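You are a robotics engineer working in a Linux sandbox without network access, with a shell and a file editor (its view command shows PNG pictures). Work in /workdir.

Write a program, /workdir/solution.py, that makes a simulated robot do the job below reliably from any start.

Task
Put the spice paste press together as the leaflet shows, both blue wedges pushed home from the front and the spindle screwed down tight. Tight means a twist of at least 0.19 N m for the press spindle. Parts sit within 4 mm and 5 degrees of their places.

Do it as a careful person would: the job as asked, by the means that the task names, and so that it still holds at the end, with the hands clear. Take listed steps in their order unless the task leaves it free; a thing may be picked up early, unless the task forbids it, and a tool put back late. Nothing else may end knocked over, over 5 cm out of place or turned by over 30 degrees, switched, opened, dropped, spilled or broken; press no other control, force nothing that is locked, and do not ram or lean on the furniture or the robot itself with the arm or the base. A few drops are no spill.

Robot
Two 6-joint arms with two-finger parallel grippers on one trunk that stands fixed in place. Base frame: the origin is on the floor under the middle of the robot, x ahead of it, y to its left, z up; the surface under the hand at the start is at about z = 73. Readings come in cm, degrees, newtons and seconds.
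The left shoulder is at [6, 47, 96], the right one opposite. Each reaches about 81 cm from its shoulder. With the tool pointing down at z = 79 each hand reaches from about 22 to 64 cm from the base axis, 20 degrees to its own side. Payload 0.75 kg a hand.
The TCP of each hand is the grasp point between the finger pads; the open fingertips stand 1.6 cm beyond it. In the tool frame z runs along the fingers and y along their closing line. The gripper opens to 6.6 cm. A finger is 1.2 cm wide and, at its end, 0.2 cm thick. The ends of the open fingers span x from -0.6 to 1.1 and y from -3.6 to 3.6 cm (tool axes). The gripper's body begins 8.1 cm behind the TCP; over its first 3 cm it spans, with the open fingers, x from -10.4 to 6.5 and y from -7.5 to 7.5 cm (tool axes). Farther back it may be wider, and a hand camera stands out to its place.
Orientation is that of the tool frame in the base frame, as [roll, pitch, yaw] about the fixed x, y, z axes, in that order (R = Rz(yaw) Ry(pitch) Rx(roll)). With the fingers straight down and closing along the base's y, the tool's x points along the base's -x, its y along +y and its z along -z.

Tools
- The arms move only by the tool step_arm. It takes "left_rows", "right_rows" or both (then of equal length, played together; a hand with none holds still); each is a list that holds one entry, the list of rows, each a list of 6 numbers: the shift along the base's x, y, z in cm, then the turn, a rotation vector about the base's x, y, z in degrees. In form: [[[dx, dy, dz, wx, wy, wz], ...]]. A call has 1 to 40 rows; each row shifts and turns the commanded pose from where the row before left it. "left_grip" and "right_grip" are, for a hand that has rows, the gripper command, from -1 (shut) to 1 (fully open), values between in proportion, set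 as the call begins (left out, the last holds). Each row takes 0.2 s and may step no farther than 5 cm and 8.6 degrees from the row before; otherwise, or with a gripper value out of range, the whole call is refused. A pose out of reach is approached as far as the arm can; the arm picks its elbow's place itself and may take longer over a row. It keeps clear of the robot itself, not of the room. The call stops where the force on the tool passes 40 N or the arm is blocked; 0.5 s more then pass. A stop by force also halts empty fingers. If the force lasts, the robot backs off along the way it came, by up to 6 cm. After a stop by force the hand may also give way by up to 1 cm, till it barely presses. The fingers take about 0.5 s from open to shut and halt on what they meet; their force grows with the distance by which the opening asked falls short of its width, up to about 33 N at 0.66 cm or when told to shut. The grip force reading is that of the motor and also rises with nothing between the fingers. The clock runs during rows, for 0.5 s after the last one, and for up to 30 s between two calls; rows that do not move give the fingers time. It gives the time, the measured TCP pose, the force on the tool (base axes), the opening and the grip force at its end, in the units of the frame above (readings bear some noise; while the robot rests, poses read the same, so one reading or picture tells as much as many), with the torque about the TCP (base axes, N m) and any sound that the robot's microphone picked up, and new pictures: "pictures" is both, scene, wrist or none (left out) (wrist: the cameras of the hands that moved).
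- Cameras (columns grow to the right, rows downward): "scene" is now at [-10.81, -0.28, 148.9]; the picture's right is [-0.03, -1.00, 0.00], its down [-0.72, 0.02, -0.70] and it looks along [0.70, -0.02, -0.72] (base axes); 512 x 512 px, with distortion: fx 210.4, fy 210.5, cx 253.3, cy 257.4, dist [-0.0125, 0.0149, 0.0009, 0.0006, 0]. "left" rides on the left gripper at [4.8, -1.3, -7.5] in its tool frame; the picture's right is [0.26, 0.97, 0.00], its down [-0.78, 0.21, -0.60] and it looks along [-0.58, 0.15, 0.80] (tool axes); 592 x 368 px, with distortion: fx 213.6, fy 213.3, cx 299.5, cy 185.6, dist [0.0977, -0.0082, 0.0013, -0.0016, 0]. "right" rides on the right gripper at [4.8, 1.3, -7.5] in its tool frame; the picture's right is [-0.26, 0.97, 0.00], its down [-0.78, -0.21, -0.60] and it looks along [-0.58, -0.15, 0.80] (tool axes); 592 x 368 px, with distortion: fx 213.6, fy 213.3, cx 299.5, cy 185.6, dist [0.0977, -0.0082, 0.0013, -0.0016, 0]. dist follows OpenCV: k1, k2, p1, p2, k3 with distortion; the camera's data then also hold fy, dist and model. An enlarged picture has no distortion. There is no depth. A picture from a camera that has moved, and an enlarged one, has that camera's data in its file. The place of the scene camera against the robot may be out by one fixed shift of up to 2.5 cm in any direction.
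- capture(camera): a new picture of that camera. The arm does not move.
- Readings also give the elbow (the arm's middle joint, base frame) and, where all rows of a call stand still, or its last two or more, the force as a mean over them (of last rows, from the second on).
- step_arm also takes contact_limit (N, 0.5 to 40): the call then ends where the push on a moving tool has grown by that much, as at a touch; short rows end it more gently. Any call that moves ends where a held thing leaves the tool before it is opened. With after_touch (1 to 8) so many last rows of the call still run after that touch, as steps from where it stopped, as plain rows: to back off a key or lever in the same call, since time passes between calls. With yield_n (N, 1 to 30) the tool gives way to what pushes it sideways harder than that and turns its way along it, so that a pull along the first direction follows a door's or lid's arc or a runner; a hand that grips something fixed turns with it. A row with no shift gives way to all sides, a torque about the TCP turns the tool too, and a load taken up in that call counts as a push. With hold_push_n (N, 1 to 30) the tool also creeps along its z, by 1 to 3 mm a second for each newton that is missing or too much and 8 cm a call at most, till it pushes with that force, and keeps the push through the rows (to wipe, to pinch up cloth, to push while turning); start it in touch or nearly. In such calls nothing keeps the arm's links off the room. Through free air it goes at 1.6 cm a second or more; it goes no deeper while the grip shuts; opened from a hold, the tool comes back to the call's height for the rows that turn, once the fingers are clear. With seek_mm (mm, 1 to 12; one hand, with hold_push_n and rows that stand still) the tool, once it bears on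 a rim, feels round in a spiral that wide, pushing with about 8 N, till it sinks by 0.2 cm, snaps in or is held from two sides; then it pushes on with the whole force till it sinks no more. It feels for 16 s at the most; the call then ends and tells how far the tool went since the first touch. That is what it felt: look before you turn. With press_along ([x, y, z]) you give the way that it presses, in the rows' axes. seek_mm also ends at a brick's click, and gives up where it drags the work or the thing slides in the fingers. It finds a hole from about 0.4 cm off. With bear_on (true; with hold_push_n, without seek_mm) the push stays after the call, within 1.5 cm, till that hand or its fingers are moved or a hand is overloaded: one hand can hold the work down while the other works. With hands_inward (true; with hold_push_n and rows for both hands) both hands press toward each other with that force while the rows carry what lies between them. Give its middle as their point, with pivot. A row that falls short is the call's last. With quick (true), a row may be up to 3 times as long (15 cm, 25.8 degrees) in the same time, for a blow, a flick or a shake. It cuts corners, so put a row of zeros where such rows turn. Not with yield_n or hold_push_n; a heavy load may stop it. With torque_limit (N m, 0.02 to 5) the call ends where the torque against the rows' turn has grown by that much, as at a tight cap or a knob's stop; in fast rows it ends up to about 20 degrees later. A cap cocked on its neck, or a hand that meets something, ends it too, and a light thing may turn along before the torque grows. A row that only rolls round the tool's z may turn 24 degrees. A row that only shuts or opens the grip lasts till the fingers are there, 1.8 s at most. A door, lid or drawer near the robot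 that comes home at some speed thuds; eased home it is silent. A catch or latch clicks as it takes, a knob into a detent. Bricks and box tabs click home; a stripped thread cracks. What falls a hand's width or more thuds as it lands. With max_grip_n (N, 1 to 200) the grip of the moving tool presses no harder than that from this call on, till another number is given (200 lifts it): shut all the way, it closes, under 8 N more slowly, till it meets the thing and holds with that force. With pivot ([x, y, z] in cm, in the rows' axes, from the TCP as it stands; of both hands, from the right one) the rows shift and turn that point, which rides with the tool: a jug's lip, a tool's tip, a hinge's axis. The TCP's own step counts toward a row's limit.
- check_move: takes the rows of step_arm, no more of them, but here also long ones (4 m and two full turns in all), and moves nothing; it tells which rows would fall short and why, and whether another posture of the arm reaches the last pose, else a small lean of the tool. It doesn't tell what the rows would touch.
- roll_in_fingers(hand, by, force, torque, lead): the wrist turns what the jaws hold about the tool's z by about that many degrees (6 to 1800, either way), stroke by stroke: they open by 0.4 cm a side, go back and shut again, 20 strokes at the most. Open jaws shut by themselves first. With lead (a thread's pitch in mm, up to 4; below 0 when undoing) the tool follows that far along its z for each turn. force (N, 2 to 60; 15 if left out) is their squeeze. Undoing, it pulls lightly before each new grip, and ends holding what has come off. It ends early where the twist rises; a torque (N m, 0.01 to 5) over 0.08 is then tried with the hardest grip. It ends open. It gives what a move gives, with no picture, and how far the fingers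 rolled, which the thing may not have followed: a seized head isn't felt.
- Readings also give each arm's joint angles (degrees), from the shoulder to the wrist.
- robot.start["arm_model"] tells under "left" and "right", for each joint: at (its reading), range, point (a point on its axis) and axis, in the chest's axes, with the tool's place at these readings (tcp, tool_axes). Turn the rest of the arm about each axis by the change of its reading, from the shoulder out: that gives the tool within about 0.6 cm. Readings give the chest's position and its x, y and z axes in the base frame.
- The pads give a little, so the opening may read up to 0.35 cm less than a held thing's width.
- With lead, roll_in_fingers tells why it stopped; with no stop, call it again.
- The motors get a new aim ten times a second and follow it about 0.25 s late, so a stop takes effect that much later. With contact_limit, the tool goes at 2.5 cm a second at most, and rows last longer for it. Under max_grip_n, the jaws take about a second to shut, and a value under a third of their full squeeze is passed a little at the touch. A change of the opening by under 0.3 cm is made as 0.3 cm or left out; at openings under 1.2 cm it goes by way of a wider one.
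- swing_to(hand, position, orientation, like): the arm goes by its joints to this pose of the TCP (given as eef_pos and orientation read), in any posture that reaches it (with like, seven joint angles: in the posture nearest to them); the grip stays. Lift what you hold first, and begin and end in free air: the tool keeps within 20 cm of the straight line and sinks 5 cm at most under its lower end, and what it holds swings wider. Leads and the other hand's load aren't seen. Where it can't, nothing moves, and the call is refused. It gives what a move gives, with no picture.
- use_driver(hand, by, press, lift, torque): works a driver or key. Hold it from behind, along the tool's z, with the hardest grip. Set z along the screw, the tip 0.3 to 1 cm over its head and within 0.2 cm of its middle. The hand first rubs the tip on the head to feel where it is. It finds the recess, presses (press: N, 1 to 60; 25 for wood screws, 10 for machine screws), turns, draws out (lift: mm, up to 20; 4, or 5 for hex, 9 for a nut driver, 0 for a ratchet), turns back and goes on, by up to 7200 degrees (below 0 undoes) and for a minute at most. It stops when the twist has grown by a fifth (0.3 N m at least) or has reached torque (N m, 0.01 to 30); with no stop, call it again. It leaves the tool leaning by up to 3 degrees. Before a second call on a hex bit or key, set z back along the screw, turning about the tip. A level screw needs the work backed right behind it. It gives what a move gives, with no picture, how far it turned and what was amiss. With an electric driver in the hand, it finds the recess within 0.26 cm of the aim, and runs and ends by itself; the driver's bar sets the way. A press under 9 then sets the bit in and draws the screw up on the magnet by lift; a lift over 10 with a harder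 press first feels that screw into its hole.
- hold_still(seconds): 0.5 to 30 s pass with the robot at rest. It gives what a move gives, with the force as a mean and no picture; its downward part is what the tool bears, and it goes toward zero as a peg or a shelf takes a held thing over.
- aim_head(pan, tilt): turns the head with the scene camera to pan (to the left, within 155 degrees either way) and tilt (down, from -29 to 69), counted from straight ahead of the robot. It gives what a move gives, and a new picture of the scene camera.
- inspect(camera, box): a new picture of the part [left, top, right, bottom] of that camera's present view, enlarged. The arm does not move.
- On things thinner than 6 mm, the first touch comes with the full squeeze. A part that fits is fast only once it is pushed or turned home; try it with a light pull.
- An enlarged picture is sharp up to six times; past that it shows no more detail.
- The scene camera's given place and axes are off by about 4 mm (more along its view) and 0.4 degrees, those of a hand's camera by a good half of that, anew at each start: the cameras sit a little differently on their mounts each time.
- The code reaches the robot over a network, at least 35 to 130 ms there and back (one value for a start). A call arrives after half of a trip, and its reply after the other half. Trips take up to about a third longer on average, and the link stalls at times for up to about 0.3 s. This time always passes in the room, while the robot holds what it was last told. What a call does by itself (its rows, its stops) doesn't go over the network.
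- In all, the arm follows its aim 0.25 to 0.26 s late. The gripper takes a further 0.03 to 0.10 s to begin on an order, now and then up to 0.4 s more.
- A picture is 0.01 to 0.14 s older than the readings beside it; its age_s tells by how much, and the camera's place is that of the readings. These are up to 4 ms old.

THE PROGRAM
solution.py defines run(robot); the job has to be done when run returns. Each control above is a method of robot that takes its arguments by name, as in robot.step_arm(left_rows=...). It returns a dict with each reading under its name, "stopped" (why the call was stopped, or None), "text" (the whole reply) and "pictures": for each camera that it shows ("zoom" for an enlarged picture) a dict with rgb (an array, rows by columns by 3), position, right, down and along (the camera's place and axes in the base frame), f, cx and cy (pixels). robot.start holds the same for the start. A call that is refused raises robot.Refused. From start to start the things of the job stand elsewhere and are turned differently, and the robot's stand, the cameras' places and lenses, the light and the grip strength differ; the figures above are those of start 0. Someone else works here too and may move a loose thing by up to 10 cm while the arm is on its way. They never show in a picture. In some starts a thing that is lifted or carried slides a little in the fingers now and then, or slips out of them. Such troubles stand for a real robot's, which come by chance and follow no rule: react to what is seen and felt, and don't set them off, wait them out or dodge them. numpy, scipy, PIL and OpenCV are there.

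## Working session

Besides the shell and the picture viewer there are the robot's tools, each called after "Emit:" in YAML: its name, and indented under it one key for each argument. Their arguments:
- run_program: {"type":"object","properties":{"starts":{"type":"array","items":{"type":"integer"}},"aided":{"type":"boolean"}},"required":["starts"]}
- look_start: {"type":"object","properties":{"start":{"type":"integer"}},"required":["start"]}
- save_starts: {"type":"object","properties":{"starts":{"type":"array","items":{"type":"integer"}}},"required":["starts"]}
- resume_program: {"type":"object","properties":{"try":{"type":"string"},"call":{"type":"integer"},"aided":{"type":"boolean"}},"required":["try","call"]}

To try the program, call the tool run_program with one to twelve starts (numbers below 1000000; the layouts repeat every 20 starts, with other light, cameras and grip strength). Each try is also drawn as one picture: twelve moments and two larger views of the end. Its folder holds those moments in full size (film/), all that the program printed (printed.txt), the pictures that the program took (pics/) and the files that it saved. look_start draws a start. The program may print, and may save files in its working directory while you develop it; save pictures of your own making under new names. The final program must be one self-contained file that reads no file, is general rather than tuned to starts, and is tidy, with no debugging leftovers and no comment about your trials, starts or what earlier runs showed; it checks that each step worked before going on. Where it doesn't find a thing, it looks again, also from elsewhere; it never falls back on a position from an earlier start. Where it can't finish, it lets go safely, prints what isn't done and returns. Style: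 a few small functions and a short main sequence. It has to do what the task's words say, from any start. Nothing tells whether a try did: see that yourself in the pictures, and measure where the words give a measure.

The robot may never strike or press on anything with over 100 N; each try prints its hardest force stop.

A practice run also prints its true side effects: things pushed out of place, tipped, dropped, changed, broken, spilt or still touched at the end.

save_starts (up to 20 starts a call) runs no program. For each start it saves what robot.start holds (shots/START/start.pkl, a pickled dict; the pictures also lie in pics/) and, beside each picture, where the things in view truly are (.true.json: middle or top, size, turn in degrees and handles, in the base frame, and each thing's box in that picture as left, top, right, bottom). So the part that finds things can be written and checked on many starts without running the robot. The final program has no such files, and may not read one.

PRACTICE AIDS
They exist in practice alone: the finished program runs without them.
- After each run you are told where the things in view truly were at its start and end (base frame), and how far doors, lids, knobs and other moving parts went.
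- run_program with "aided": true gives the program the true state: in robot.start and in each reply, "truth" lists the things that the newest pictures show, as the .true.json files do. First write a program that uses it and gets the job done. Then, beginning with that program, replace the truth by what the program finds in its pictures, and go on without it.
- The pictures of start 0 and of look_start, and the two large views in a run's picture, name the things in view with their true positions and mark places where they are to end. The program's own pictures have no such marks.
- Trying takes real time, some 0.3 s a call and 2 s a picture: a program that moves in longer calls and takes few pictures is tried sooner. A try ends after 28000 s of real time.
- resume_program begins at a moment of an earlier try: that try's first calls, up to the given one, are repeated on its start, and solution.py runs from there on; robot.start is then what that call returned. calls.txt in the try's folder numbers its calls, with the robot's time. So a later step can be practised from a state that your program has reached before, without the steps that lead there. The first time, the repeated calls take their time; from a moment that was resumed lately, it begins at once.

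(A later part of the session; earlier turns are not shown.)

Emit:
run_program:
  starts: [10,11,12,13,14,17]
  aided: true

```text
start 10: the program ran to its end; ended at 2054 s after 1076 calls; force stops 0; side effects: none; picture: runs/042_start10/film.png
truly, at the start (base frame, cm): paste press base middle [52.0, 7.0, 80.7], turned -90.0 degrees; mould frame middle [64.2, 42.5, 75.5], turned -90.0 degrees; long divider middle [54.5, 42.5, 75.5], turned -90.0 degrees; short divider middle [48.8, 42.5, 75.5], turned -90.0 degrees; red press block middle [48.8, -12.5, 76.1], turned -2.0 degrees; red press block middle [48.3, -27.3, 76.1], turned -2.0 degrees; black press block middle [48.6, -19.9, 76.1], turned -2.0 degrees; black press block middle [48.0, -34.7, 76.1], turned -2.0 degrees; pressure plate middle [65.6, -24.2, 74.9], turned -92.0 degrees; press beam middle [57.1, -23.9, 74.9], turned -92.0 degrees; locking wedge middle [51.9, 30.0, 74.7], turned -90.0 degrees; locking wedge middle [51.9, 24.8, 74.7], turned -90.0 degrees; press spindle middle [64.5, 27.0, 77.9], turned -90.0 degrees
truly, at the end (base frame, cm): paste press base middle [34.1, 2.2, 80.7], turned -91.0 degrees; mould frame middle [34.1, 2.2, 78.2], turned -91.0 degrees; long divider middle [45.8, 57.3, 73.2], turned -147.0 degrees; short divider middle [45.1, 53.5, 74.0], turned -83.0 degrees; red press block middle [36.6, 5.6, 78.8], turned 89.0 degrees; red press block middle [48.3, -27.3, 76.1], turned -2.0 degrees; black press block middle [48.6, -19.9, 76.1], turned -2.0 degrees; black press block middle [48.0, -34.7, 76.1], turned -2.0 degrees; pressure plate middle [65.6, -24.2, 74.9], turned -92.0 degrees; press beam middle [57.1, -23.9, 74.9], turned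 -92.0 degrees; locking wedge middle [35.9, 29.3, 73.9], turned -90.0 degrees; locking wedge middle [50.0, 26.6, 74.7], turned -80.0 degrees; press spindle middle [62.0, 31.0, 77.9], turned -80.0 degrees; parts board middle [53.9, 39.2, 75.4], turned -80.0 degrees
truly, parts that move: second towel arm turns from 0 (shut) to 122 (open) degrees: 77 at the start, 77 to 77 on the way, 77 at the end
mould:1 DROP long divider call 112
Looking again: injected drop
Looking again: no way was found to hold the long divider where it was
Looking again: no way was found to hold the long divider where it was
Looking again: the long divider is not where it was
Looking again: the long divider is not where it was
Looking again: the long divider is not where it was
FAILED long divider it went wrong again and again
DROP short divider call 336
Looking again: injected drop
Looking again: no way was found to hold the short divider where it was
gone: board
gone: spindle
gone: wedge
gone: wedge
gone: long divider
Looking again: no way was found to hold the short divider where it was
gone: wedge
gone: wedge
gone: spindle
Looking again: no way was found to hold the short divider where it was
gone: wedge
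gone: wedge
gone: spindle
Looking again: no way was found to hold the short divider where it was
gone: wedge
gone: wedge
gone: spindle
Looking again: the short divider was not found
FAILED short divider it went wrong again and again
DROP red block call 789
Looking again: injected drop
gone: long divider
gone: wedge
gone: wedge
gone: spindle
red b:1 DROP wedge call 947
Looking again: injected drop
gone: long divider
gone: wedge
gone: spindle
wedge in hand

start 11: the program ran to its end; ended at 822 s after 488 calls; force stops 1, the hardest at 40 N; side effects: none; picture: runs/042_start11/film.png
truly, at the start (base frame, cm): paste press base middle [57.0, 2.0, 80.7], turned -90.0 degrees; mould frame middle [69.2, 37.5, 75.5], turned -90.0 degrees; long divider middle [59.5, 37.5, 75.5], turned -90.0 degrees; short divider middle [53.8, 37.5, 75.5], turned -90.0 degrees; red press block middle [55.2, -17.7, 76.1], turned -7.0 degrees; red press block middle [53.4, -32.4, 76.1], turned -7.0 degrees; black press block middle [54.3, -25.1, 76.1], turned -7.0 degrees; black press block middle [52.5, -39.7, 76.1], turned -7.0 degrees; pressure plate middle [70.9, -30.7, 74.9], turned -97.0 degrees; press beam middle [62.5, -29.7, 74.9], turned -97.0 degrees; locking wedge middle [56.9, 25.0, 74.7], turned -90.0 degrees; locking wedge middle [56.9, 19.8, 74.7], turned -90.0 degrees; press spindle middle [69.5, 22.0, 77.9], turned -90.0 degrees; parts board middle [63.0, 31.5, 75.4], turned -90.0 degrees
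truly, at the end (base frame, cm): paste press base middle [32.8, 1.7, 80.7], turned -97.0 degrees; mould frame middle [32.9, 1.8, 78.2], turned -97.0 degrees; long divider middle [32.9, 1.7, 78.2], turned -97.0 degrees; short divider middle [32.9, 1.7, 78.2], turned 173.0 degrees; red press block middle [35.7, 4.9, 78.8], turned 83.0 degrees; red press block middle [53.4, -32.4, 76.1], turned -7.0 degrees; black press block middle [54.3, -25.1, 76.1], turned -7.0 degrees; black press block middle [52.5, -39.7, 76.1], turned -7.0 degrees; pressure plate middle [70.9, -30.7, 74.9], turned -97.0 degrees; press beam middle [62.5, -29.7, 74.9], turned -97.0 degrees; locking wedge middle [41.1, 28.9, 73.9], turned -89.0 degrees; locking wedge middle [57.2, 19.6, 74.7], turned -91.0 degrees; press spindle middle [69.8, 21.6, 77.9], turned -91.0 degrees
truly, parts that move: second towel arm turns from 0 (shut) to 122 (open) degrees: 77 at the start, 77 to 77 on the way, 77 at the end; lowest towel arm turns from 0 (shut) to 122 (open) degrees: 42 at the start, 42 to 42 on the way, 42 at the end
mould:1 DROP long divider call 95
Looking again: injected drop
Looking again: no way was found to hold the long divider where it was
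long :1 DROP short divider call 234
Looking again: injected drop
short:2 Looking again: stopped in row 19 (right hand): the force on the tool passed its limit at 40 N (the readings are from after the stop)
red b:1 DROP wedge call 438
Looking again: injected drop
wedge in hand

start 12: the program ran to its end; ended at 1015 s after 632 calls; force stops 0; side effects: none; picture: runs/042_start12/film.png
truly, at the start (base frame, cm): paste press base middle [52.0, 2.0, 80.7], turned -90.0 degrees; mould frame middle [64.2, 37.5, 75.5], turned -90.0 degrees; long divider middle [54.5, 37.5, 75.5], turned -90.0 degrees; short divider middle [48.8, 37.5, 75.5], turned -90.0 degrees; red press block middle [49.3, -16.4, 76.1], turned 0.0 degrees; red press block middle [49.3, -31.2, 76.1], turned 0.0 degrees; black press block middle [49.3, -23.8, 76.1], turned 0.0 degrees; black press block middle [49.3, -38.6, 76.1], turned 0.0 degrees; pressure plate middle [66.5, -27.5, 74.9], turned -90.0 degrees; press beam middle [58.0, -27.5, 74.9], turned -90.0 degrees; locking wedge middle [51.9, 25.0, 74.7], turned -90.0 degrees; locking wedge middle [51.9, 19.8, 74.7], turned -90.0 degrees; press spindle middle [64.5, 22.0, 77.9], turned -90.0 degrees; parts board middle [58.0, 31.5, 75.4], turned -90.0 degrees; parts board middle [58.0, -27.5, 73.4], turned -90.0 degrees
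truly, at the end (base frame, cm): paste press base middle [34.8, 2.4, 80.7], turned -90.0 degrees; mould frame middle [34.7, 2.3, 78.2], turned -90.0 degrees; long divider middle [34.7, 2.3, 78.2], turned -90.0 degrees; short divider middle [34.7, 2.2, 78.2], turned -180.0 degrees; red press block middle [36.9, 5.6, 78.8], turned 90.0 degrees; red press block middle [49.3, -31.2, 76.1], turned 0.0 degrees; black press block middle [49.3, -23.8, 76.1], turned 0.0 degrees; black press block middle [49.3, -38.6, 76.1], turned 0.0 degrees; pressure plate middle [66.5, -27.5, 74.9], turned -90.0 degrees; press beam middle [58.0, -27.5, 74.9], turned -90.0 degrees; locking wedge middle [34.7, 29.4, 73.9], turned 0.0 degrees; locking wedge middle [53.0, 27.5, 74.7], turned 67.0 degrees; press spindle middle [64.7, 26.7, 77.9], turned -93.0 degrees
truly, parts that move: second towel arm turns from 0 (shut) to 122 (open) degrees: 77 at the start, 77 to 77 on the way, 77 at the end; lowest towel arm turns from 0 (shut) to 122 (open) degrees: 42 at the start, 42 to 42 on the way, 42 at the end
mould:1 DROP long divider call 94
Looking again: injected drop
Looking again: no way was found to hold the long divider where it was
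long :1 DROP short divider call 237
Looking again: injected drop
Looking again: no way was found to hold the short divider where it was
gone: board
gone: spindle
gone: wedge
short:1 DROP red block call 406
Looking again: injected drop
gone: wedge
gone: spindle
red b:1 DROP wedge call 528
Looking again: injected drop
gone: wedge
gone: spindle
wedge in hand

start 13: the program ran to its end; ended at 948 s after 584 calls; force stops 0; side effects: none; picture: runs/042_start13/film.png
truly, at the start (base frame, cm): paste press base middle [52.0, -3.0, 80.7], turned -90.0 degrees; mould frame middle [64.2, 32.5, 75.5], turned -90.0 degrees; long divider middle [54.5, 32.5, 75.5], turned -90.0 degrees; short divider middle [48.8, 32.5, 75.5], turned -90.0 degrees; red press block middle [49.4, -24.4, 76.1], turned -2.0 degrees; red press block middle [49.0, -39.2, 76.1], turned -2.0 degrees; black press block middle [49.2, -31.8, 76.1], turned -2.0 degrees; black press block middle [48.8, -46.6, 76.1], turned -2.0 degrees; pressure plate middle [66.3, -35.9, 74.9], turned -92.0 degrees; press beam middle [57.8, -35.7, 74.9], turned -92.0 degrees; locking wedge middle [51.9, 20.0, 74.7], turned -90.0 degrees; locking wedge middle [51.9, 14.8, 74.7], turned -90.0 degrees; press spindle middle [64.5, 17.0, 77.9], turned -90.0 degrees; parts board middle [57.8, -35.7, 73.4], turned -92.0 degrees; parts board middle [58.0, 26.5, 75.4], turned -90.0 degrees
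truly, at the end (base frame, cm): paste press base middle [32.8, 1.1, 80.7], turned -88.0 degrees; mould frame middle [32.9, 1.1, 78.2], turned -88.0 degrees; long divider middle [32.8, 1.0, 78.2], turned -88.0 degrees; short divider middle [32.9, 1.0, 78.2], turned -178.0 degrees; red press block middle [49.4, -24.4, 76.1], turned -2.0 degrees; red press block middle [35.1, 4.6, 78.8], turned -89.0 degrees; black press block middle [49.2, -31.8, 76.1], turned -2.0 degrees; black press block middle [48.8, -46.5, 76.1], turned -2.0 degrees; pressure plate middle [66.3, -35.9, 74.9], turned -92.0 degrees; press beam middle [57.8, -35.7, 74.9], turned -92.0 degrees; locking wedge middle [48.0, -4.9, 73.9], turned -90.0 degrees; locking wedge middle [50.5, 15.0, 74.7], turned -89.0 degrees; press spindle middle [63.1, 17.4, 77.9], turned -89.0 degrees
truly, parts that move: second towel arm turns from 0 (shut) to 122 (open) degrees: 77 at the start, 77 to 77 on the way, 77 at the end
mould:1 DROP long divider call 110
Looking again: injected drop
Looking again: no way was found to hold the long divider where it was
long :1 DROP short divider call 247
Looking again: injected drop
Looking again: the fingers missed the short divider
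gone: short divider
Looking again: no way was found to hold the short divider where it was
short:1 DROP red block call 423
Looking again: injected drop
red b:1 DROP wedge call 511
Looking again: injected drop
wedge in hand

start 14: the program ran to its end; ended at 985 s after 543 calls; force stops 0; side effects: none; picture: runs/042_start14/film.png
truly, at the start (base frame, cm): paste press base middle [57.0, 2.0, 80.7], turned -90.0 degrees; mould frame middle [69.2, 37.5, 75.5], turned -90.0 degrees; long divider middle [59.5, 37.5, 75.5], turned -90.0 degrees; short divider middle [53.8, 37.5, 75.5], turned -90.0 degrees; red press block middle [54.4, -20.3, 76.1], turned -1.0 degrees; red press block middle [54.1, -35.0, 76.1], turned -1.0 degrees; black press block middle [54.3, -27.7, 76.1], turned -1.0 degrees; black press block middle [54.0, -42.4, 76.1], turned -1.0 degrees; pressure plate middle [71.4, -31.7, 74.9], turned -91.0 degrees; press beam middle [62.9, -31.5, 74.9], turned -91.0 degrees; locking wedge middle [56.9, 25.0, 74.7], turned -90.0 degrees; locking wedge middle [56.9, 19.8, 74.7], turned -90.0 degrees; press spindle middle [69.5, 22.0, 77.9], turned -90.0 degrees; parts board middle [63.0, 31.5, 75.4], turned -90.0 degrees
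truly, at the end (base frame, cm): paste press base middle [32.6, 3.1, 80.7], turned -91.0 degrees; mould frame middle [32.5, 3.0, 78.2], turned -91.0 degrees; long divider middle [32.5, 3.0, 78.2], turned -91.0 degrees; short divider middle [32.5, 3.0, 78.2], turned 179.0 degrees; red press block middle [34.9, 6.5, 78.8], turned 89.0 degrees; red press block middle [54.1, -35.0, 76.1], turned -1.0 degrees; black press block middle [54.3, -27.6, 76.1], turned -1.0 degrees; black press block middle [54.0, -42.4, 76.1], turned -1.0 degrees; pressure plate middle [71.4, -31.7, 74.9], turned -91.0 degrees; press beam middle [62.9, -31.5, 74.9], turned -91.0 degrees; locking wedge middle [35.5, 39.3, 73.9], turned -88.0 degrees; locking wedge middle [54.6, 22.3, 74.7], turned -95.0 degrees; press spindle middle [67.4, 23.3, 77.9], turned -95.0 degrees
truly, parts that move: second towel arm turns from 0 (shut) to 122 (open) degrees: 77 at the start, 77 to 77 on the way, 77 at the end
Looking again: stopped in row 9 (left hand): the held thing left the tool
mould:1 DROP long divider call 122
Looking again: injected drop
Looking again: no way was found to hold the long divider where it was
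Looking again: no way was found to hold the long divider where it was
long :1 DROP short divider call 291
Looking again: injected drop
Looking again: no way was found to hold the short divider where it was
short:1 DROP red block call 428
Looking again: injected drop
red b:1 DROP wedge call 511
Looking again: injected drop
wedge in hand

start 17: the program ran to its end; ended at 767 s after 467 calls; force stops 1, the hardest at 40 N; side effects: none; picture: runs/042_start17/film.png
truly, at the start (base frame, cm): paste press base middle [57.0, 2.0, 80.7], turned -90.0 degrees; mould frame middle [69.2, 37.5, 75.5], turned -90.0 degrees; long divider middle [59.5, 37.5, 75.5], turned -90.0 degrees; short divider middle [53.8, 37.5, 75.5], turned -90.0 degrees; red press block middle [55.0, -19.9, 76.1], turned -8.0 degrees; red press block middle [53.0, -34.5, 76.1], turned -8.0 degrees; black press block middle [54.0, -27.2, 76.1], turned -8.0 degrees; black press block middle [52.0, -41.9, 76.1], turned -8.0 degrees; pressure plate middle [70.5, -33.2, 74.9], turned -98.0 degrees; press beam middle [62.1, -32.0, 74.9], turned -98.0 degrees; locking wedge middle [56.9, 25.0, 74.7], turned -90.0 degrees; locking wedge middle [56.9, 19.8, 74.7], turned -90.0 degrees; press spindle middle [69.5, 22.0, 77.9], turned -90.0 degrees
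truly, at the end (base frame, cm): paste press base middle [33.6, 2.7, 80.7], turned -96.0 degrees; mould frame middle [33.5, 2.7, 78.2], turned -96.0 degrees; long divider middle [33.5, 2.7, 78.2], turned -96.0 degrees; short divider middle [33.5, 2.6, 78.2], turned -6.0 degrees; red press block middle [36.1, 5.8, 78.8], turned 84.0 degrees; red press block middle [53.0, -34.5, 76.1], turned -8.0 degrees; black press block middle [54.0, -27.2, 76.1], turned -8.0 degrees; black press block middle [52.0, -41.9, 76.1], turned -8.0 degrees; pressure plate middle [70.5, -33.2, 74.9], turned -98.0 degrees; press beam middle [62.1, -32.0, 74.9], turned -98.0 degrees; locking wedge middle [58.2, 23.9, 74.7], turned -84.0 degrees; locking wedge middle [58.0, 19.7, 74.7], turned -90.0 degrees; press spindle middle [70.6, 22.0, 77.9], turned -90.0 degrees
truly, parts that move: second towel arm turns from 0 (shut) to 122 (open) degrees: 77 at the start, 77 to 77 on the way, 77 at the end
mould:1 DROP long divider call 93
Looking again: injected drop
Looking again: no way was found to hold the long divider where it was
long :1 DROP short divider call 234
Looking again: injected drop
short:1 DROP red block call 351
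Looking again: injected drop
red b:1 DROP wedge call 439
Looking again: stopped in row 9 (left hand): the force on the tool passed its limit at 40 N (the readings are from after the stop)
wedge in hand
```

```bash
cd /workdir; ls; ls runs | tail -20; wc -l src/*.py
```

```text
dev
pics
runs
shots
solution.py
src
start0
040_start16
040_start17
040_start18
040_start19
041_start0
041_start1
041_start2
041_start3
041_start4
041_start5
041_start6
041_start7
041_start8
041_start9
042_start10
042_start11
042_start12
042_start13
042_start14
042_start17
  224 src/a_geom.py
  195 src/b_models.py
  271 src/c_see.py
  162 src/d_arm.py
  280 src/e_cell.py
  159 src/f_plan.py
  573 src/g_job.py
 1864 total
```

```bash
cd /workdir; cat src/g_job.py
```

```text
# ---------------------------------------------------------------- the steps

WORKPLACE = at(34, 2.5, TABLE)                          # where both arms reach the press from above
MEETING = at(46, 0, TABLE + 18)                         # where one hand passes a part to the other
STEADY = 10                                             # degrees that the joints keep from their limits at a seat
WEDGED = 3.55                                           # the fingers' opening around a wedge that is home, and its post
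KNOB = at(z=5.4)                                        # where the spindle is held to turn it
PITCH, DOWN = 0.3, -0.7                                 # of the spindle's thread, and its end's height on the beam when down
STROKE = 125                                            # degrees of the wrist's roll, either way
TIGHT = 0.55                                            # N m as read: the twist asked for, the joint's friction and a margin


def approach(cell, arm, thing, G, width):
    """Brings the open fingers around the thing, looking three times on the way."""
    cell.grip({arm: width + 2.2})
    travel(cell, arm, thing.world @ G @ at(z=-FAR))
    for back in (NEAR, 0, None):
        if agreement(cell.look(arm)[1], cell.riders(thing)) < GOOD - 0.1 * (back is None):
            raise Lost(f"the {thing.name} is not where it was")
        if back is not None:
            cell.reach({arm: thing.world @ G @ at(z=-back)}, within=0.15 + 0.05 * back)


def withdraw(cell, arms):
    """Eases the hands, opens the fingers and draws the hands back along them until they are clear."""
    cell.ease(arms)
    cell.grip({arm: arm.width + 1.3 for arm in arms})
    cell.reach({arm: arm.hand.world @ at(z=-1.0) for arm in arms}, within=1, tries=1)
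    goals = {}
    for arm in arms:
        poses = [arm.hand.world @ at(z=-back) for back in range(4, 13, 2)]
        goals[arm] = max(poses, key=lambda T: min(room(cell, arm, T), 2) + min(arm.slack(T), 0))
    cell.reach(goals, within=1, tries=2)


def plan_drag(cell, arms, goal):
    """The farthest pose toward the goal that the arms can slide the base to in one grip, and their plans."""
    base = cell.base
    way = step_between(base.world, goal)

    def plan(arm, end):
        """A grip on the post at the arm's side; one that closes along the way is the firmer."""
        holds = [(G, width) for G, width in base.holds if G[1, 3] * arm.shoulder[1] > 0]
        firm = [(G, width) for G, width in holds if abs(G[:3, 1] @ unit(way[:3])) > 0.7]
        return choose_grip(cell, base, firm, [arm], [[base.world, end]]) or choose_grip(cell, base, holds, [arm], [[base.world, end]])

    for share in (1, 0.8, 0.6, 0.4):
        end = stepped(base.world, share * way)
        plans = [plan(arm, end) for arm in arms]
        if all(plans):
            return end, plans
    raise Failed("no way was found to hold the base")


def drag(cell, arms, goal):
    """Slides the base toward the goal, each of the arms holding the post on its side."""
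    base, holds = cell.base, {}
    make_room(cell)
    goal, plans = plan_drag(cell, arms, goal)
    for arm, G, width, _ in plans:
        approach(cell, arm, base, G, width)
        holds[arm] = G
    cell.grip({arm: 0 for arm in arms})
    try:
        for _ in range(4):
            if any(abs(arm.width + 0.1 - width) > 0.5 for arm, _, width, _ in plans):
                raise Lost("the fingers do not hold the base")
            with suppress(Lost):
                cell.move({arm: goal @ G for arm, G in holds.items()}, pace=0.6, touching=True, lift=0.4)
            DEBUG and note("slid", [(step_between(goal @ G, arm.hand.world), arm.width, cell.robot.force(arm)) for arm, G in holds.items()])
            if all(distance(arm.hand.world, goal @ G) < 1.6 for arm, G in holds.items()):
                break
    finally:
        posts = np.array([apply(arm.hand.world @ inv(G), (0, G[1, 3], 0)) for arm, G in holds.items()])
        across = posts[0] - posts[-1] if len(arms) > 1 else base.world[:3, 1]
        turn = rot(z=np.degrees(np.arctan2(-across[0], across[1])))
        base.put(at(*posts.mean(0)[:2], TABLE) @ turn @ at(y=-np.mean([G[1, 3] for G in holds.values()])))
        withdraw(cell, arms)
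    if agreement(cell.locate(base, spread(1, 1, 0, 0, 0, 5))) < GOOD:
        raise Lost("the base did not follow the hands")
    DEBUG and note("  base off", step_between(goal, base.world))


def slide_base(cell, goal):
    """Slides the base to the goal: to and fro with both hands, and sideways, clear of the boards, with one."""
    for _ in range(5):
        way = step_between(cell.base.world, goal)
        if abs(way[1]) > 1.8 and cell.base.world[0, 3] < WORKPLACE[0, 3] + 3:
            arm = max(cell.arms, key=lambda arm: arm.shoulder[1] * way[1])
            drag(cell, [arm], at(y=way[1] + 0.6 * np.sign(way[1])) @ cell.base.world)
        elif abs(way[0]) > 2 or abs(way[5]) > 8:
            drag(cell, cell.arms, at(y=-way[1] * (abs(way[1]) > 1.8)) @ goal)
    if distance(cell.base.world, goal) > 4:
        raise Failed("the base could not be moved")


def bring_near(cell):
    if distance(cell.base.world, WORKPLACE) > 4:
        slide_base(cell, WORKPLACE)


def in_hand(arm, T):
    """The tool's pose that puts its load at T."""
    return T @ inv(arm.held.world) @ arm.hand.world


def reaches(arm, poses):
    """Whether the arm can hold its load in all the poses."""
    return all(arm.slack(in_hand(arm, T)) > 0 for T in poses)


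def ways(part, start, stations):
    return [[T, at(z=LIFT) @ T, *stations] for T in (start @ rot(z=turn) for turn in part.turns)]


def take(cell, part, plan):
    """Closes a hand on the part as planned."""
    arm, G, width, way = plan
    part.put(way[0], part.parent)
    approach(cell, arm, part, G, width)
    short = part.shape.distance(apply(G, [(PAD, 0, z) for z in np.linspace(0, TIPS, 4)])).min()
    if short > 0.1:                                     # it lies flat, so the fingertips go down to what it lies on
        cell.grip({arm: width + 1.1})
        cell.move({arm: part.world @ G @ at(z=short + 0.55)}, pace=0.4, touching=True)
    cell.grip({arm: 0})
    DEBUG and note("closed", arm.width, width)
    if abs(arm.width + 0.1 - width) > 0.4:
        raise Lost(f"the fingers missed the {part.name}")
    arm.held, arm.grasp.local = part, np.eye(4)
    part.put(part.world, arm.grasp)
    part.local = at(y=-(part.local @ G)[1, 3]) @ part.local     # the fingers have centred it
    part.held_roughly, part.doubt = not any(G is own for own, _ in part.holds), AT_REST


def pick(cell, part, plan):
    """Takes the part up as planned. Gives the arm."""
    arm, part.origin = plan[0], plan[3][0]
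    make_room(cell, arm)
    try:
        take(cell, part, plan)
    except Lost:
        part.doubt = ASKEW
        raise
    cell.reach({arm: at(z=LIFT) @ arm.hand.world}, within=1, tries=2, pace=1.5)
    cell.look(arm)
    return arm


def release(cell, arm, T, host=None):
    arm.held.put(T, host)
    arm.held = None
    withdraw(cell, [arm])


def set_down(cell, arm, spot):
    part = arm.held
    travel(cell, arm, in_hand(arm, at(z=3) @ spot))
    cell.look(arm)
    cell.reach({arm: in_hand(arm, at(z=0.7) @ spot)}, pace=1.5)
    cell.move({arm: in_hand(arm, at(z=-0.5) @ spot)}, pace=0.5, touching=True)
    cell.look(arm)
    if distance(part.world, spot) > 2:
        raise Lost(f"the {part.name} could not be set down")
    release(cell, arm, stepped(spot, step_between(spot, part.world) * (1, 1, 0, 0, 0, 1)))


def put_aside(cell, arm):
    """Sets the load down on the nearest free spot that the hand can bring it to, or where it came from."""
    def ease_of(spot):
        T = in_hand(arm, at(z=0.5) @ spot)
        return min(arm.slack(T), 0) + min(room(cell, arm, T), 0.3)

    set_down(cell, arm, max([*free_spots(cell, arm.held), arm.held.origin], key=ease_of))


def plan_mount(cell, part, start, arms):
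    """How to hold the part, from a pose that it starts in, all the way to its seat; None if there is no way."""
    return choose_grip(cell, part, part.holds, arms, ways(part, start, part.stations()), STEADY)


def hand_over(cell, giver, meeting):
    """Holds the load out to the other hand, which takes it in a grip that suits its seat. Gives that arm."""
    part, taker = giver.held, next(arm for arm in cell.arms if arm is not giver)
    travel(cell, giver, in_hand(giver, meeting))
    cell.look(giver)
    plan = plan_mount(cell, part, part.world, [taker])
    if not plan:
        raise Lost(f"the other hand cannot take the {part.name}")
    take(cell, part, plan)
    giver.held = None
    withdraw(cell, [giver])
    make_room(cell, taker)
    cell.look(taker)
    return taker


def slide_clear(cell, part):
    """Presses the shut fingertips on a part and slides it to a better place."""
    arm = nearest_arm(cell, part.world[:3, 3])
    column = apply(part.world, part.shape.solids[0].corners.mean(0)) + np.arange(0, 8, 0.1)[:, None] * Z
    top, shift = column[part.shape.contains(apply(inv(part.world), column))][-1], way_clear(cell, arm, part)
    make_room(cell, arm)
    cell.grip({arm: 0})
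    start, end = from_above(cell, arm, [top + 1.5 * Z, top + 1.5 * Z + shift], rot(y=180) @ at(-PAD, 0, -TIPS))
    travel(cell, arm, at(z=2) @ start)
    cell.look(arm)
    cell.reach({arm: start})
    DEBUG and note("slide", part.name, top, shift, arm.joints)
    try:
        for T in (at(z=-2.2) @ start, at(z=-2.7) @ end):
            cell.move({arm: T}, pace=0.6, touching=True)
            DEBUG and note("  ", step_between(T, arm.hand.world), cell.robot.force(arm))
    finally:
        part.put(at(*shift) @ part.world)
        cell.forget(part)
        cell.move({arm: at(z=4) @ arm.hand.world}, touching=True)


def fetch(cell, part):
    """Gets the part into a hand, in a grip that suits its seat: at once if it can be, else after
    setting it down elsewhere, else from the other hand. Gives the arm."""
    def plan_move(holds, arms, goals):
        return choose_grip(cell, part, holds, arms, [way for T in goals for way in ways(part, part.world, [T])])

    plan = plan_mount(cell, part, part.world, cell.arms)
    if plan:
        return pick(cell, part, plan)
    for spot in free_spots(cell, part) if part.stands_alone else ():
        plan = plan_move(part.rough_holds, cell.arms, [spot])
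        if plan and plan_mount(cell, part, spot, cell.arms):
            set_down(cell, pick(cell, part, plan), spot)
            return fetch(cell, part)
    holds = passing_holds(cell.arms[0], part)
    for lean, arm in itertools.product((45, 65, 85), sorted(cell.arms, key=lambda arm: norm(arm.shoulder - part.world[:3, 3]))):
        toward_other = MEETING @ rot(x=lean * np.sign(arm.shoulder[1]))
        meetings = [toward_other @ rot(z=yaw) @ at(*-part.shape.middle) for yaw in (0, 90, 180, 270)]
        plan = plan_move(holds, [arm], meetings)
        if plan:
            return hand_over(cell, pick(cell, part, plan), plan[3][-1])
    slide_clear(cell, part)
    raise Lost(f"no way was found to hold the {part.name} where it was")


def offset(part, target):
    """How far the corners of the part's front are from the target pose: along the way that it comes from,
    and the most across."""
    corners = part.shape.corners
    moved = apply(inv(target) @ part.world, corners) - corners
    front = moved[corners @ part.way_out < (corners @ part.way_out).min() + 0.5]
    out = front @ part.way_out
    return out, norm(front - out[:, None] * part.way_out).max()


def align(cell, arm, local, within, tries):
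    """Holds the load at a pose that is given from its seat, looking and correcting until it is there."""
    part = arm.held
    for _ in range(tries):
        cell.reach({arm: in_hand(arm, part.goal() @ local)}, within=0.1 + 0.5 * within, tries=3, pace=1.5)
        cell.look(arm, (part.goal() @ local)[:3, 3])
        out, off = offset(part, part.goal() @ local)
        DEBUG and note("  align %s: out %.2f off %.2f" % (local[:3, 3], out.max(), off), twist(inv(part.goal() @ local) @ part.world))
        if max(off, *abs(out)) > 1.5:
            raise Lost(f"the {part.name} cannot be brought to its place")
        if off < within and abs(out).max() < within + 0.2:
            break


def push(cell, arm, G, poses):
    """Leads the load, held by G, toward poses that are given from its seat, one after the other.
    Gives how far out it is seen to be then."""
    part = arm.held
    for local in poses:
        cell.move({arm: part.goal() @ local @ G}, pace=0.4, touching=True)
    cell.look(arm, part.goal()[:3, 3], PIVOTED)
    out, off = offset(part, part.goal())
    DEBUG and note("  push %s: out %.2f off %.2f" % (local[:3, 3], out.max(), off), twist(inv(part.goal()) @ part.world), cell.robot.force(arm))
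    return out.max()


def push_home(cell, arm, out):
    """Pushes the load along its guides in short steps; where it sticks, eases off and leans it another way."""
    part = arm.held
    G = inv(part.world) @ arm.hand.world
    for lean in (0, 0), (0.3, 0.3), (-0.3, -0.3), (0.3, -0.3), (-0.3, 0.3):
        aside = at(*np.insert(lean, abs(part.way_out).argmax(), 0))
        back, before = [out + 0.5] if any(lean) else [], np.inf
        while out < before - 0.35:
            before, out = out, push(cell, arm, G, [aside @ at(*gap * part.way_out) for gap in (*back, out - 1.0)])
            back = []
            if out < part.leeway:
                return True
    return False


def present(cell, arm, hover):
    """Carries the load to a little above the pose, given from its seat, in which it meets its guides."""
    part = arm.held
    rises = np.arange(2.0, 13)
    tight = [rise for rise in rises if room(cell, arm, in_hand(arm, part.goal() @ at(z=rise) @ hover)) < 1.6]
    top = max(tight, default=rises[0] - 1) + 1
    travel(cell, arm, in_hand(arm, part.goal() @ at(z=top) @ hover))
    cell.look(arm, (part.goal() @ at(z=top) @ hover)[:3, 3])
    for rise in np.linspace(top, 1.2, int(top / 5) + 2)[:-1]:
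        align(cell, arm, at(z=rise) @ hover, 0.35, 3)
    align(cell, arm, at(z=0.9) @ hover, 0.25, 2)


def insert(cell, arm):
    """Sets the load into its guides, trying again where it meets their rim, and pushes it home."""
    part = arm.held
    hover, *steps = part.lead_in((inv(part.world) @ arm.hand.world)[:3, 3])
    present(cell, arm, hover)
    try:
        for attempt in range(10):
            aside = at(*0.02 * attempt * apply(rot(z=140 * attempt), Y))
            align(cell, arm, aside @ hover, 0.12, 3)
            out = push(cell, arm, inv(part.world) @ arm.hand.world, [aside @ step for step in steps])
            if out < part.entry - 0.25 and push_home(cell, arm, out):
                DEBUG and print(f"{part.name[:5]}:{attempt + 1}", end=" ")
                return
            back_out(cell, arm)
            cell.look(arm, part.goal()[:3, 3], PIVOTED)
            if not reaches(arm, part.stations()):
                break
        raise Lost(f"the {part.name} did not go in")
    except Lost:
        back_out(cell, arm)
        raise


def back_out(cell, arm):
    """Draws the load straight out of its guides."""
    part = arm.held
    way = part.goal(part.entry + 0.7 + part.leeway)[:3, 3] - part.goal(offset(part, part.goal())[0].min())[:3, 3]
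    cell.move({arm: at(*way) @ arm.hand.world}, pace=1.0, touching=True)


def pinch_home(cell, wedge):
    """Closes the fingers on the wedge's head and the back of its post, which drives it home. Gives the arm."""
    grips = [wedge.seat @ G for G, _ in tool_poses([((-1.1, 0, 1.25), X, WEDGED)], TIPS) if tilt_of(G) > 140]
    arm, G = easiest(itertools.product(cell.arms, grips), cell.base.world)
    DEBUG and note("pinch", arm_text(arm, G, 0, [cell.base.world]))
    make_room(cell, arm)
    approach(cell, arm, cell.base, G, OPEN)
    cell.grip({arm: 0})
    width = arm.width
    DEBUG and print("pinch", width, end=" ")
    withdraw(cell, [arm])
    if abs(width - WEDGED) > 0.2:
        raise Lost("the wedge is not home")
    return arm


def check_seat(cell, arm, part):
    """Makes sure that the part, now let go, is seen on its seat."""
    pictures, found = cell.look(arm, part.goal()[:3, 3])
    seated, local = agreement(found, [part]), part.local
    DEBUG and note("  seat %.2f" % seated, twist(inv(part.goal()) @ part.world))
    if seated < GOOD:
        free = agreement(best_fit(pictures, [part], cell.things + cell.robot_bodies(), part, ASKEW))
        DEBUG and print("  seat %.2f free %.2f" % (seated, free), twist(inv(part.goal()) @ part.world))
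        if free < GOOD or distance(part.world, part.goal()) > 0.35:
            part.put(part.world)
            raise Lost(f"the {part.name} is not on its seat")
        part.local = local


def mount(cell, part):
    """Brings the part to its seat, going on from wherever an earlier attempt has left it."""
    arm = cell.holder(part)
    if arm and (part.held_roughly or not reaches(arm, part.stations())):
        put_aside(cell, arm)
        arm = None
    if part not in cell.things:
        search(cell, part)
    if part.parent is not part.host:
        if not arm:
            bring_near(cell)
            arm = fetch(cell, part)
        DEBUG and checkpoint(cell, "picked " + part.name)
        insert(cell, arm)
        release(cell, arm, part.goal(), part.host)
    if isinstance(part, Wedge):
        arm = pinch_home(cell, part)
    if arm:
        check_seat(cell, arm, part)


def turn_down(cell, arm):
    """Turns the held knob through one stroke, by single degrees where it resists. Gives whether it has come tight."""
    width, slow = arm.width, 0
    for _ in range(100):
        if slow:
            cell.roll(arm, 1, 1)
            DEBUG and note("   feel %.1f %.2f %.2f" % (arm.joints[5], arm.torque, arm.width))
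            if arm.torque > TIGHT or arm.width > width + 0.2:
                return True
        elif arm.joints[5] < STROKE - 10:
            try:
                cell.roll(arm, min(60, STROKE - arm.joints[5]), 4, torque_limit=0.2)
            except Lost:
                slow = 8
        else:
            break
        slow = max(slow - 1, 3 * (arm.torque > TIGHT / 2))
    return False


def tighten(cell, spindle):
    """Screws the spindle down, stroke by stroke, until it resists with well over the twist asked for."""
    def wound_back(arm):
        """The grip on the knob that leaves the wrist the most to turn."""
        grips = [KNOB @ rot(z=turn + 90) @ rot(y=180) for turn in spindle.turns]
        return min(grips, key=lambda G: abs(arm.joints_for(spindle.world @ G)[5] + STROKE))

    bring_near(cell)
    arm, G = easiest([(arm, wound_back(arm)) for arm in cell.arms], spindle.world)
    make_room(cell, arm)
    approach(cell, arm, spindle, G, OPEN)
    for _ in range(15):
        cell.ease([arm])
        cell.grip({arm: 0})
        if not 3.8 < arm.width < 4.9:
            raise Lost("the fingers missed the knob")
        start = arm.joints[5]
        tight = turn_down(cell, arm)
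        turned = arm.joints[5] - start
        spindle.seat = spindle.local = spindle.local @ pose(-Z * PITCH * turned / 360, -Z * turned)
        DEBUG and note("stroke", round(turned), arm.width, arm.torque, twist(spindle.seat))
        if tight:
            break
        cell.ease([arm])
        cell.grip({arm: OPEN})
        cell.roll(arm, arm.joints_for(spindle.world @ wound_back(arm))[5] - arm.joints[5], 8)
        cell.look(arm, spindle.world[:3, 3])
        cell.reach({arm: spindle.world @ wound_back(arm)})
    withdraw(cell, [arm])
    cell.look(arm, spindle.world[:3, 3])
    DEBUG and print("tight", tight, "%.2f %.2f" % (spindle.seat[2, 3], spindle.local[2, 3]), end=" ")
    if not tight or spindle.local[2, 3] > DOWN + 0.35:
        raise Lost("the spindle is not down tight")


def peek(cell, place, away):
    """A picture of the place from the nearer hand's camera, from so far above it."""
    arm = nearest_arm(cell, place)
    make_room(cell, arm)
    cell.grip({arm: OPEN})
    travel(cell, arm, *from_above(cell, arm, [place], at(z=away) @ rot(y=194) @ at(*-arm.camera.local[:3, 3])))
    picture = cell.look(arm)[0][0]
    picture.camera = Body("camera", local=arm.camera.world)
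    return picture


def search(cell, part):
    """Finds a part however it lies: the scene camera suggests places, and a hand looks at each from nearby.
    In doubt, the part is taken not to have turned over."""
    def poses(pictures, places, count):
        seen = cell.sightings(part, pictures, places, part.rests(), TUMBLED, count)
        in_stand = len(cell.riders(part)) > 1
        return [(score - 0.1 * (tilt_of(T) > 135), T) for score, T in seen if apply(T, part.shape.middle)[0] < cell.back
                and (in_stand or at_rest(part.shape, T, [cell.table, *cell.things]))]

    make_room(cell)
    scene, places = cell.overview(24), np.unique(np.vstack([cell.places(cell.boards), cell.places(cell.things)]), axis=0)
    ranked = sorted(poses([scene], places, 40), key=lambda s: 0.006 * norm(s[1][:2, 3] - part.world[:2, 3]) - s[0])
    for place in distinct([apply(T, part.shape.middle) for _, T in ranked], lambda a, b: norm(a - b) > 5, 4):
        near = np.vstack([places[norm(places[:, :2] - place[:2]) < 5] + Z * rise for rise in (0, 0.6, 1.2, 1.8)])
        DEBUG and CANDS.clear()
        seen = poses([scene, peek(cell, place, 14 + 0.7 * part.shape.size)], near, 20)
        score, T = max(seen, key=lambda s: s[0], default=(0, None))
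        DEBUG and searched(cell, part, place)
        if score > 1.03:
            part.doubt = ASKEW
            return cell.settle(part, T)
    raise Lost(f"the {part.name} was not found")


def retreat(cell):
    """Parks the hands, with what they still hold."""
    for arm in cell.arms:
        dropped = arm.held and arm.width < 0.1
        if dropped:
            cell.forget(arm.held)
            arm.held = None
        if dropped or (not arm.held and room(cell, arm, arm.hand.world) < 2):
            withdraw(cell, [arm])
    make_room(cell)


def recover(cell):
    """Takes the hands out of the way and looks where everything is."""
    retreat(cell)
    cell.review()
    for part in cell.parts if not any(arm.held for arm in cell.arms) else ():
        if part not in cell.things and not part.parent:
            with suppress(Lost):
                search(cell, part)


def persist(cell, step, *arguments):
    """Does a step; where it goes wrong, looks again and starts it anew."""
    for attempt in range(6):
        try:
            if attempt:
                recover(cell)
            return step(cell, *arguments)
        except Lost as trouble:
            print("Looking again:", trouble)
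            DEBUG and checkpoint(cell, "lost", False)
    raise Failed("it went wrong again and again")


def look_around(cell):
    """Parks the hands, calibrates their cameras and surveys the table, with the head turned if need be."""
    for pan in (0, 15, -15):
        with suppress(Lost):
            make_room(cell)
            for arm in cell.arms:
                cell.calibrate(arm)
            return cell.survey(pan)
    raise Failed("the press and the boards were not found")


def find_the_rest(cell):
    """Searches from nearby for the parts that the survey has missed."""
    for part in cell.parts:
        if part not in cell.things:
            search(cell, part)
    for stand in cell.stands:
        cell.leave_stand(stand)


def put_back(cell):
    """Slides the press back to where it stood; the job does not hang on that."""
    try:
        persist(cell, slide_base, cell.home)
    except Failed as trouble:
        print(f"The press is not back where it stood: {trouble}.")
        recover(cell)


def let_go(cell):
    """Sets down whatever the hands hold, and parks them."""
    for arm in cell.arms:
        if arm.held:
            put_aside(cell, arm)
    retreat(cell)


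def run(robot):
    cell = Cell(robot)
    *_, right_wedge, left_wedge, spindle = cell.parts
    to_do = [("find the parts", find_the_rest),
             *((f"fit the {part.name}", mount, part) for part in cell.parts),
             ("screw the spindle down tight", tighten, spindle),
             ("slide the press back", put_back),
             *(("press the wedge home again", mount, wedge) for wedge in (right_wedge, left_wedge))]
    try:
        look_around(cell)
        while to_do:
            persist(cell, *to_do[0][1:])
            DEBUG and checkpoint(cell, to_do[0][0])
            to_do.pop(0)
        print("The press is put together.")
    except Failed as trouble:
        print(f"Giving up: {trouble}. Not done:", "; ".join(step[0] for step in to_do))
    try:
        persist(cell, let_go)
    except Failed:
        print("The hands could not be parked.")
```

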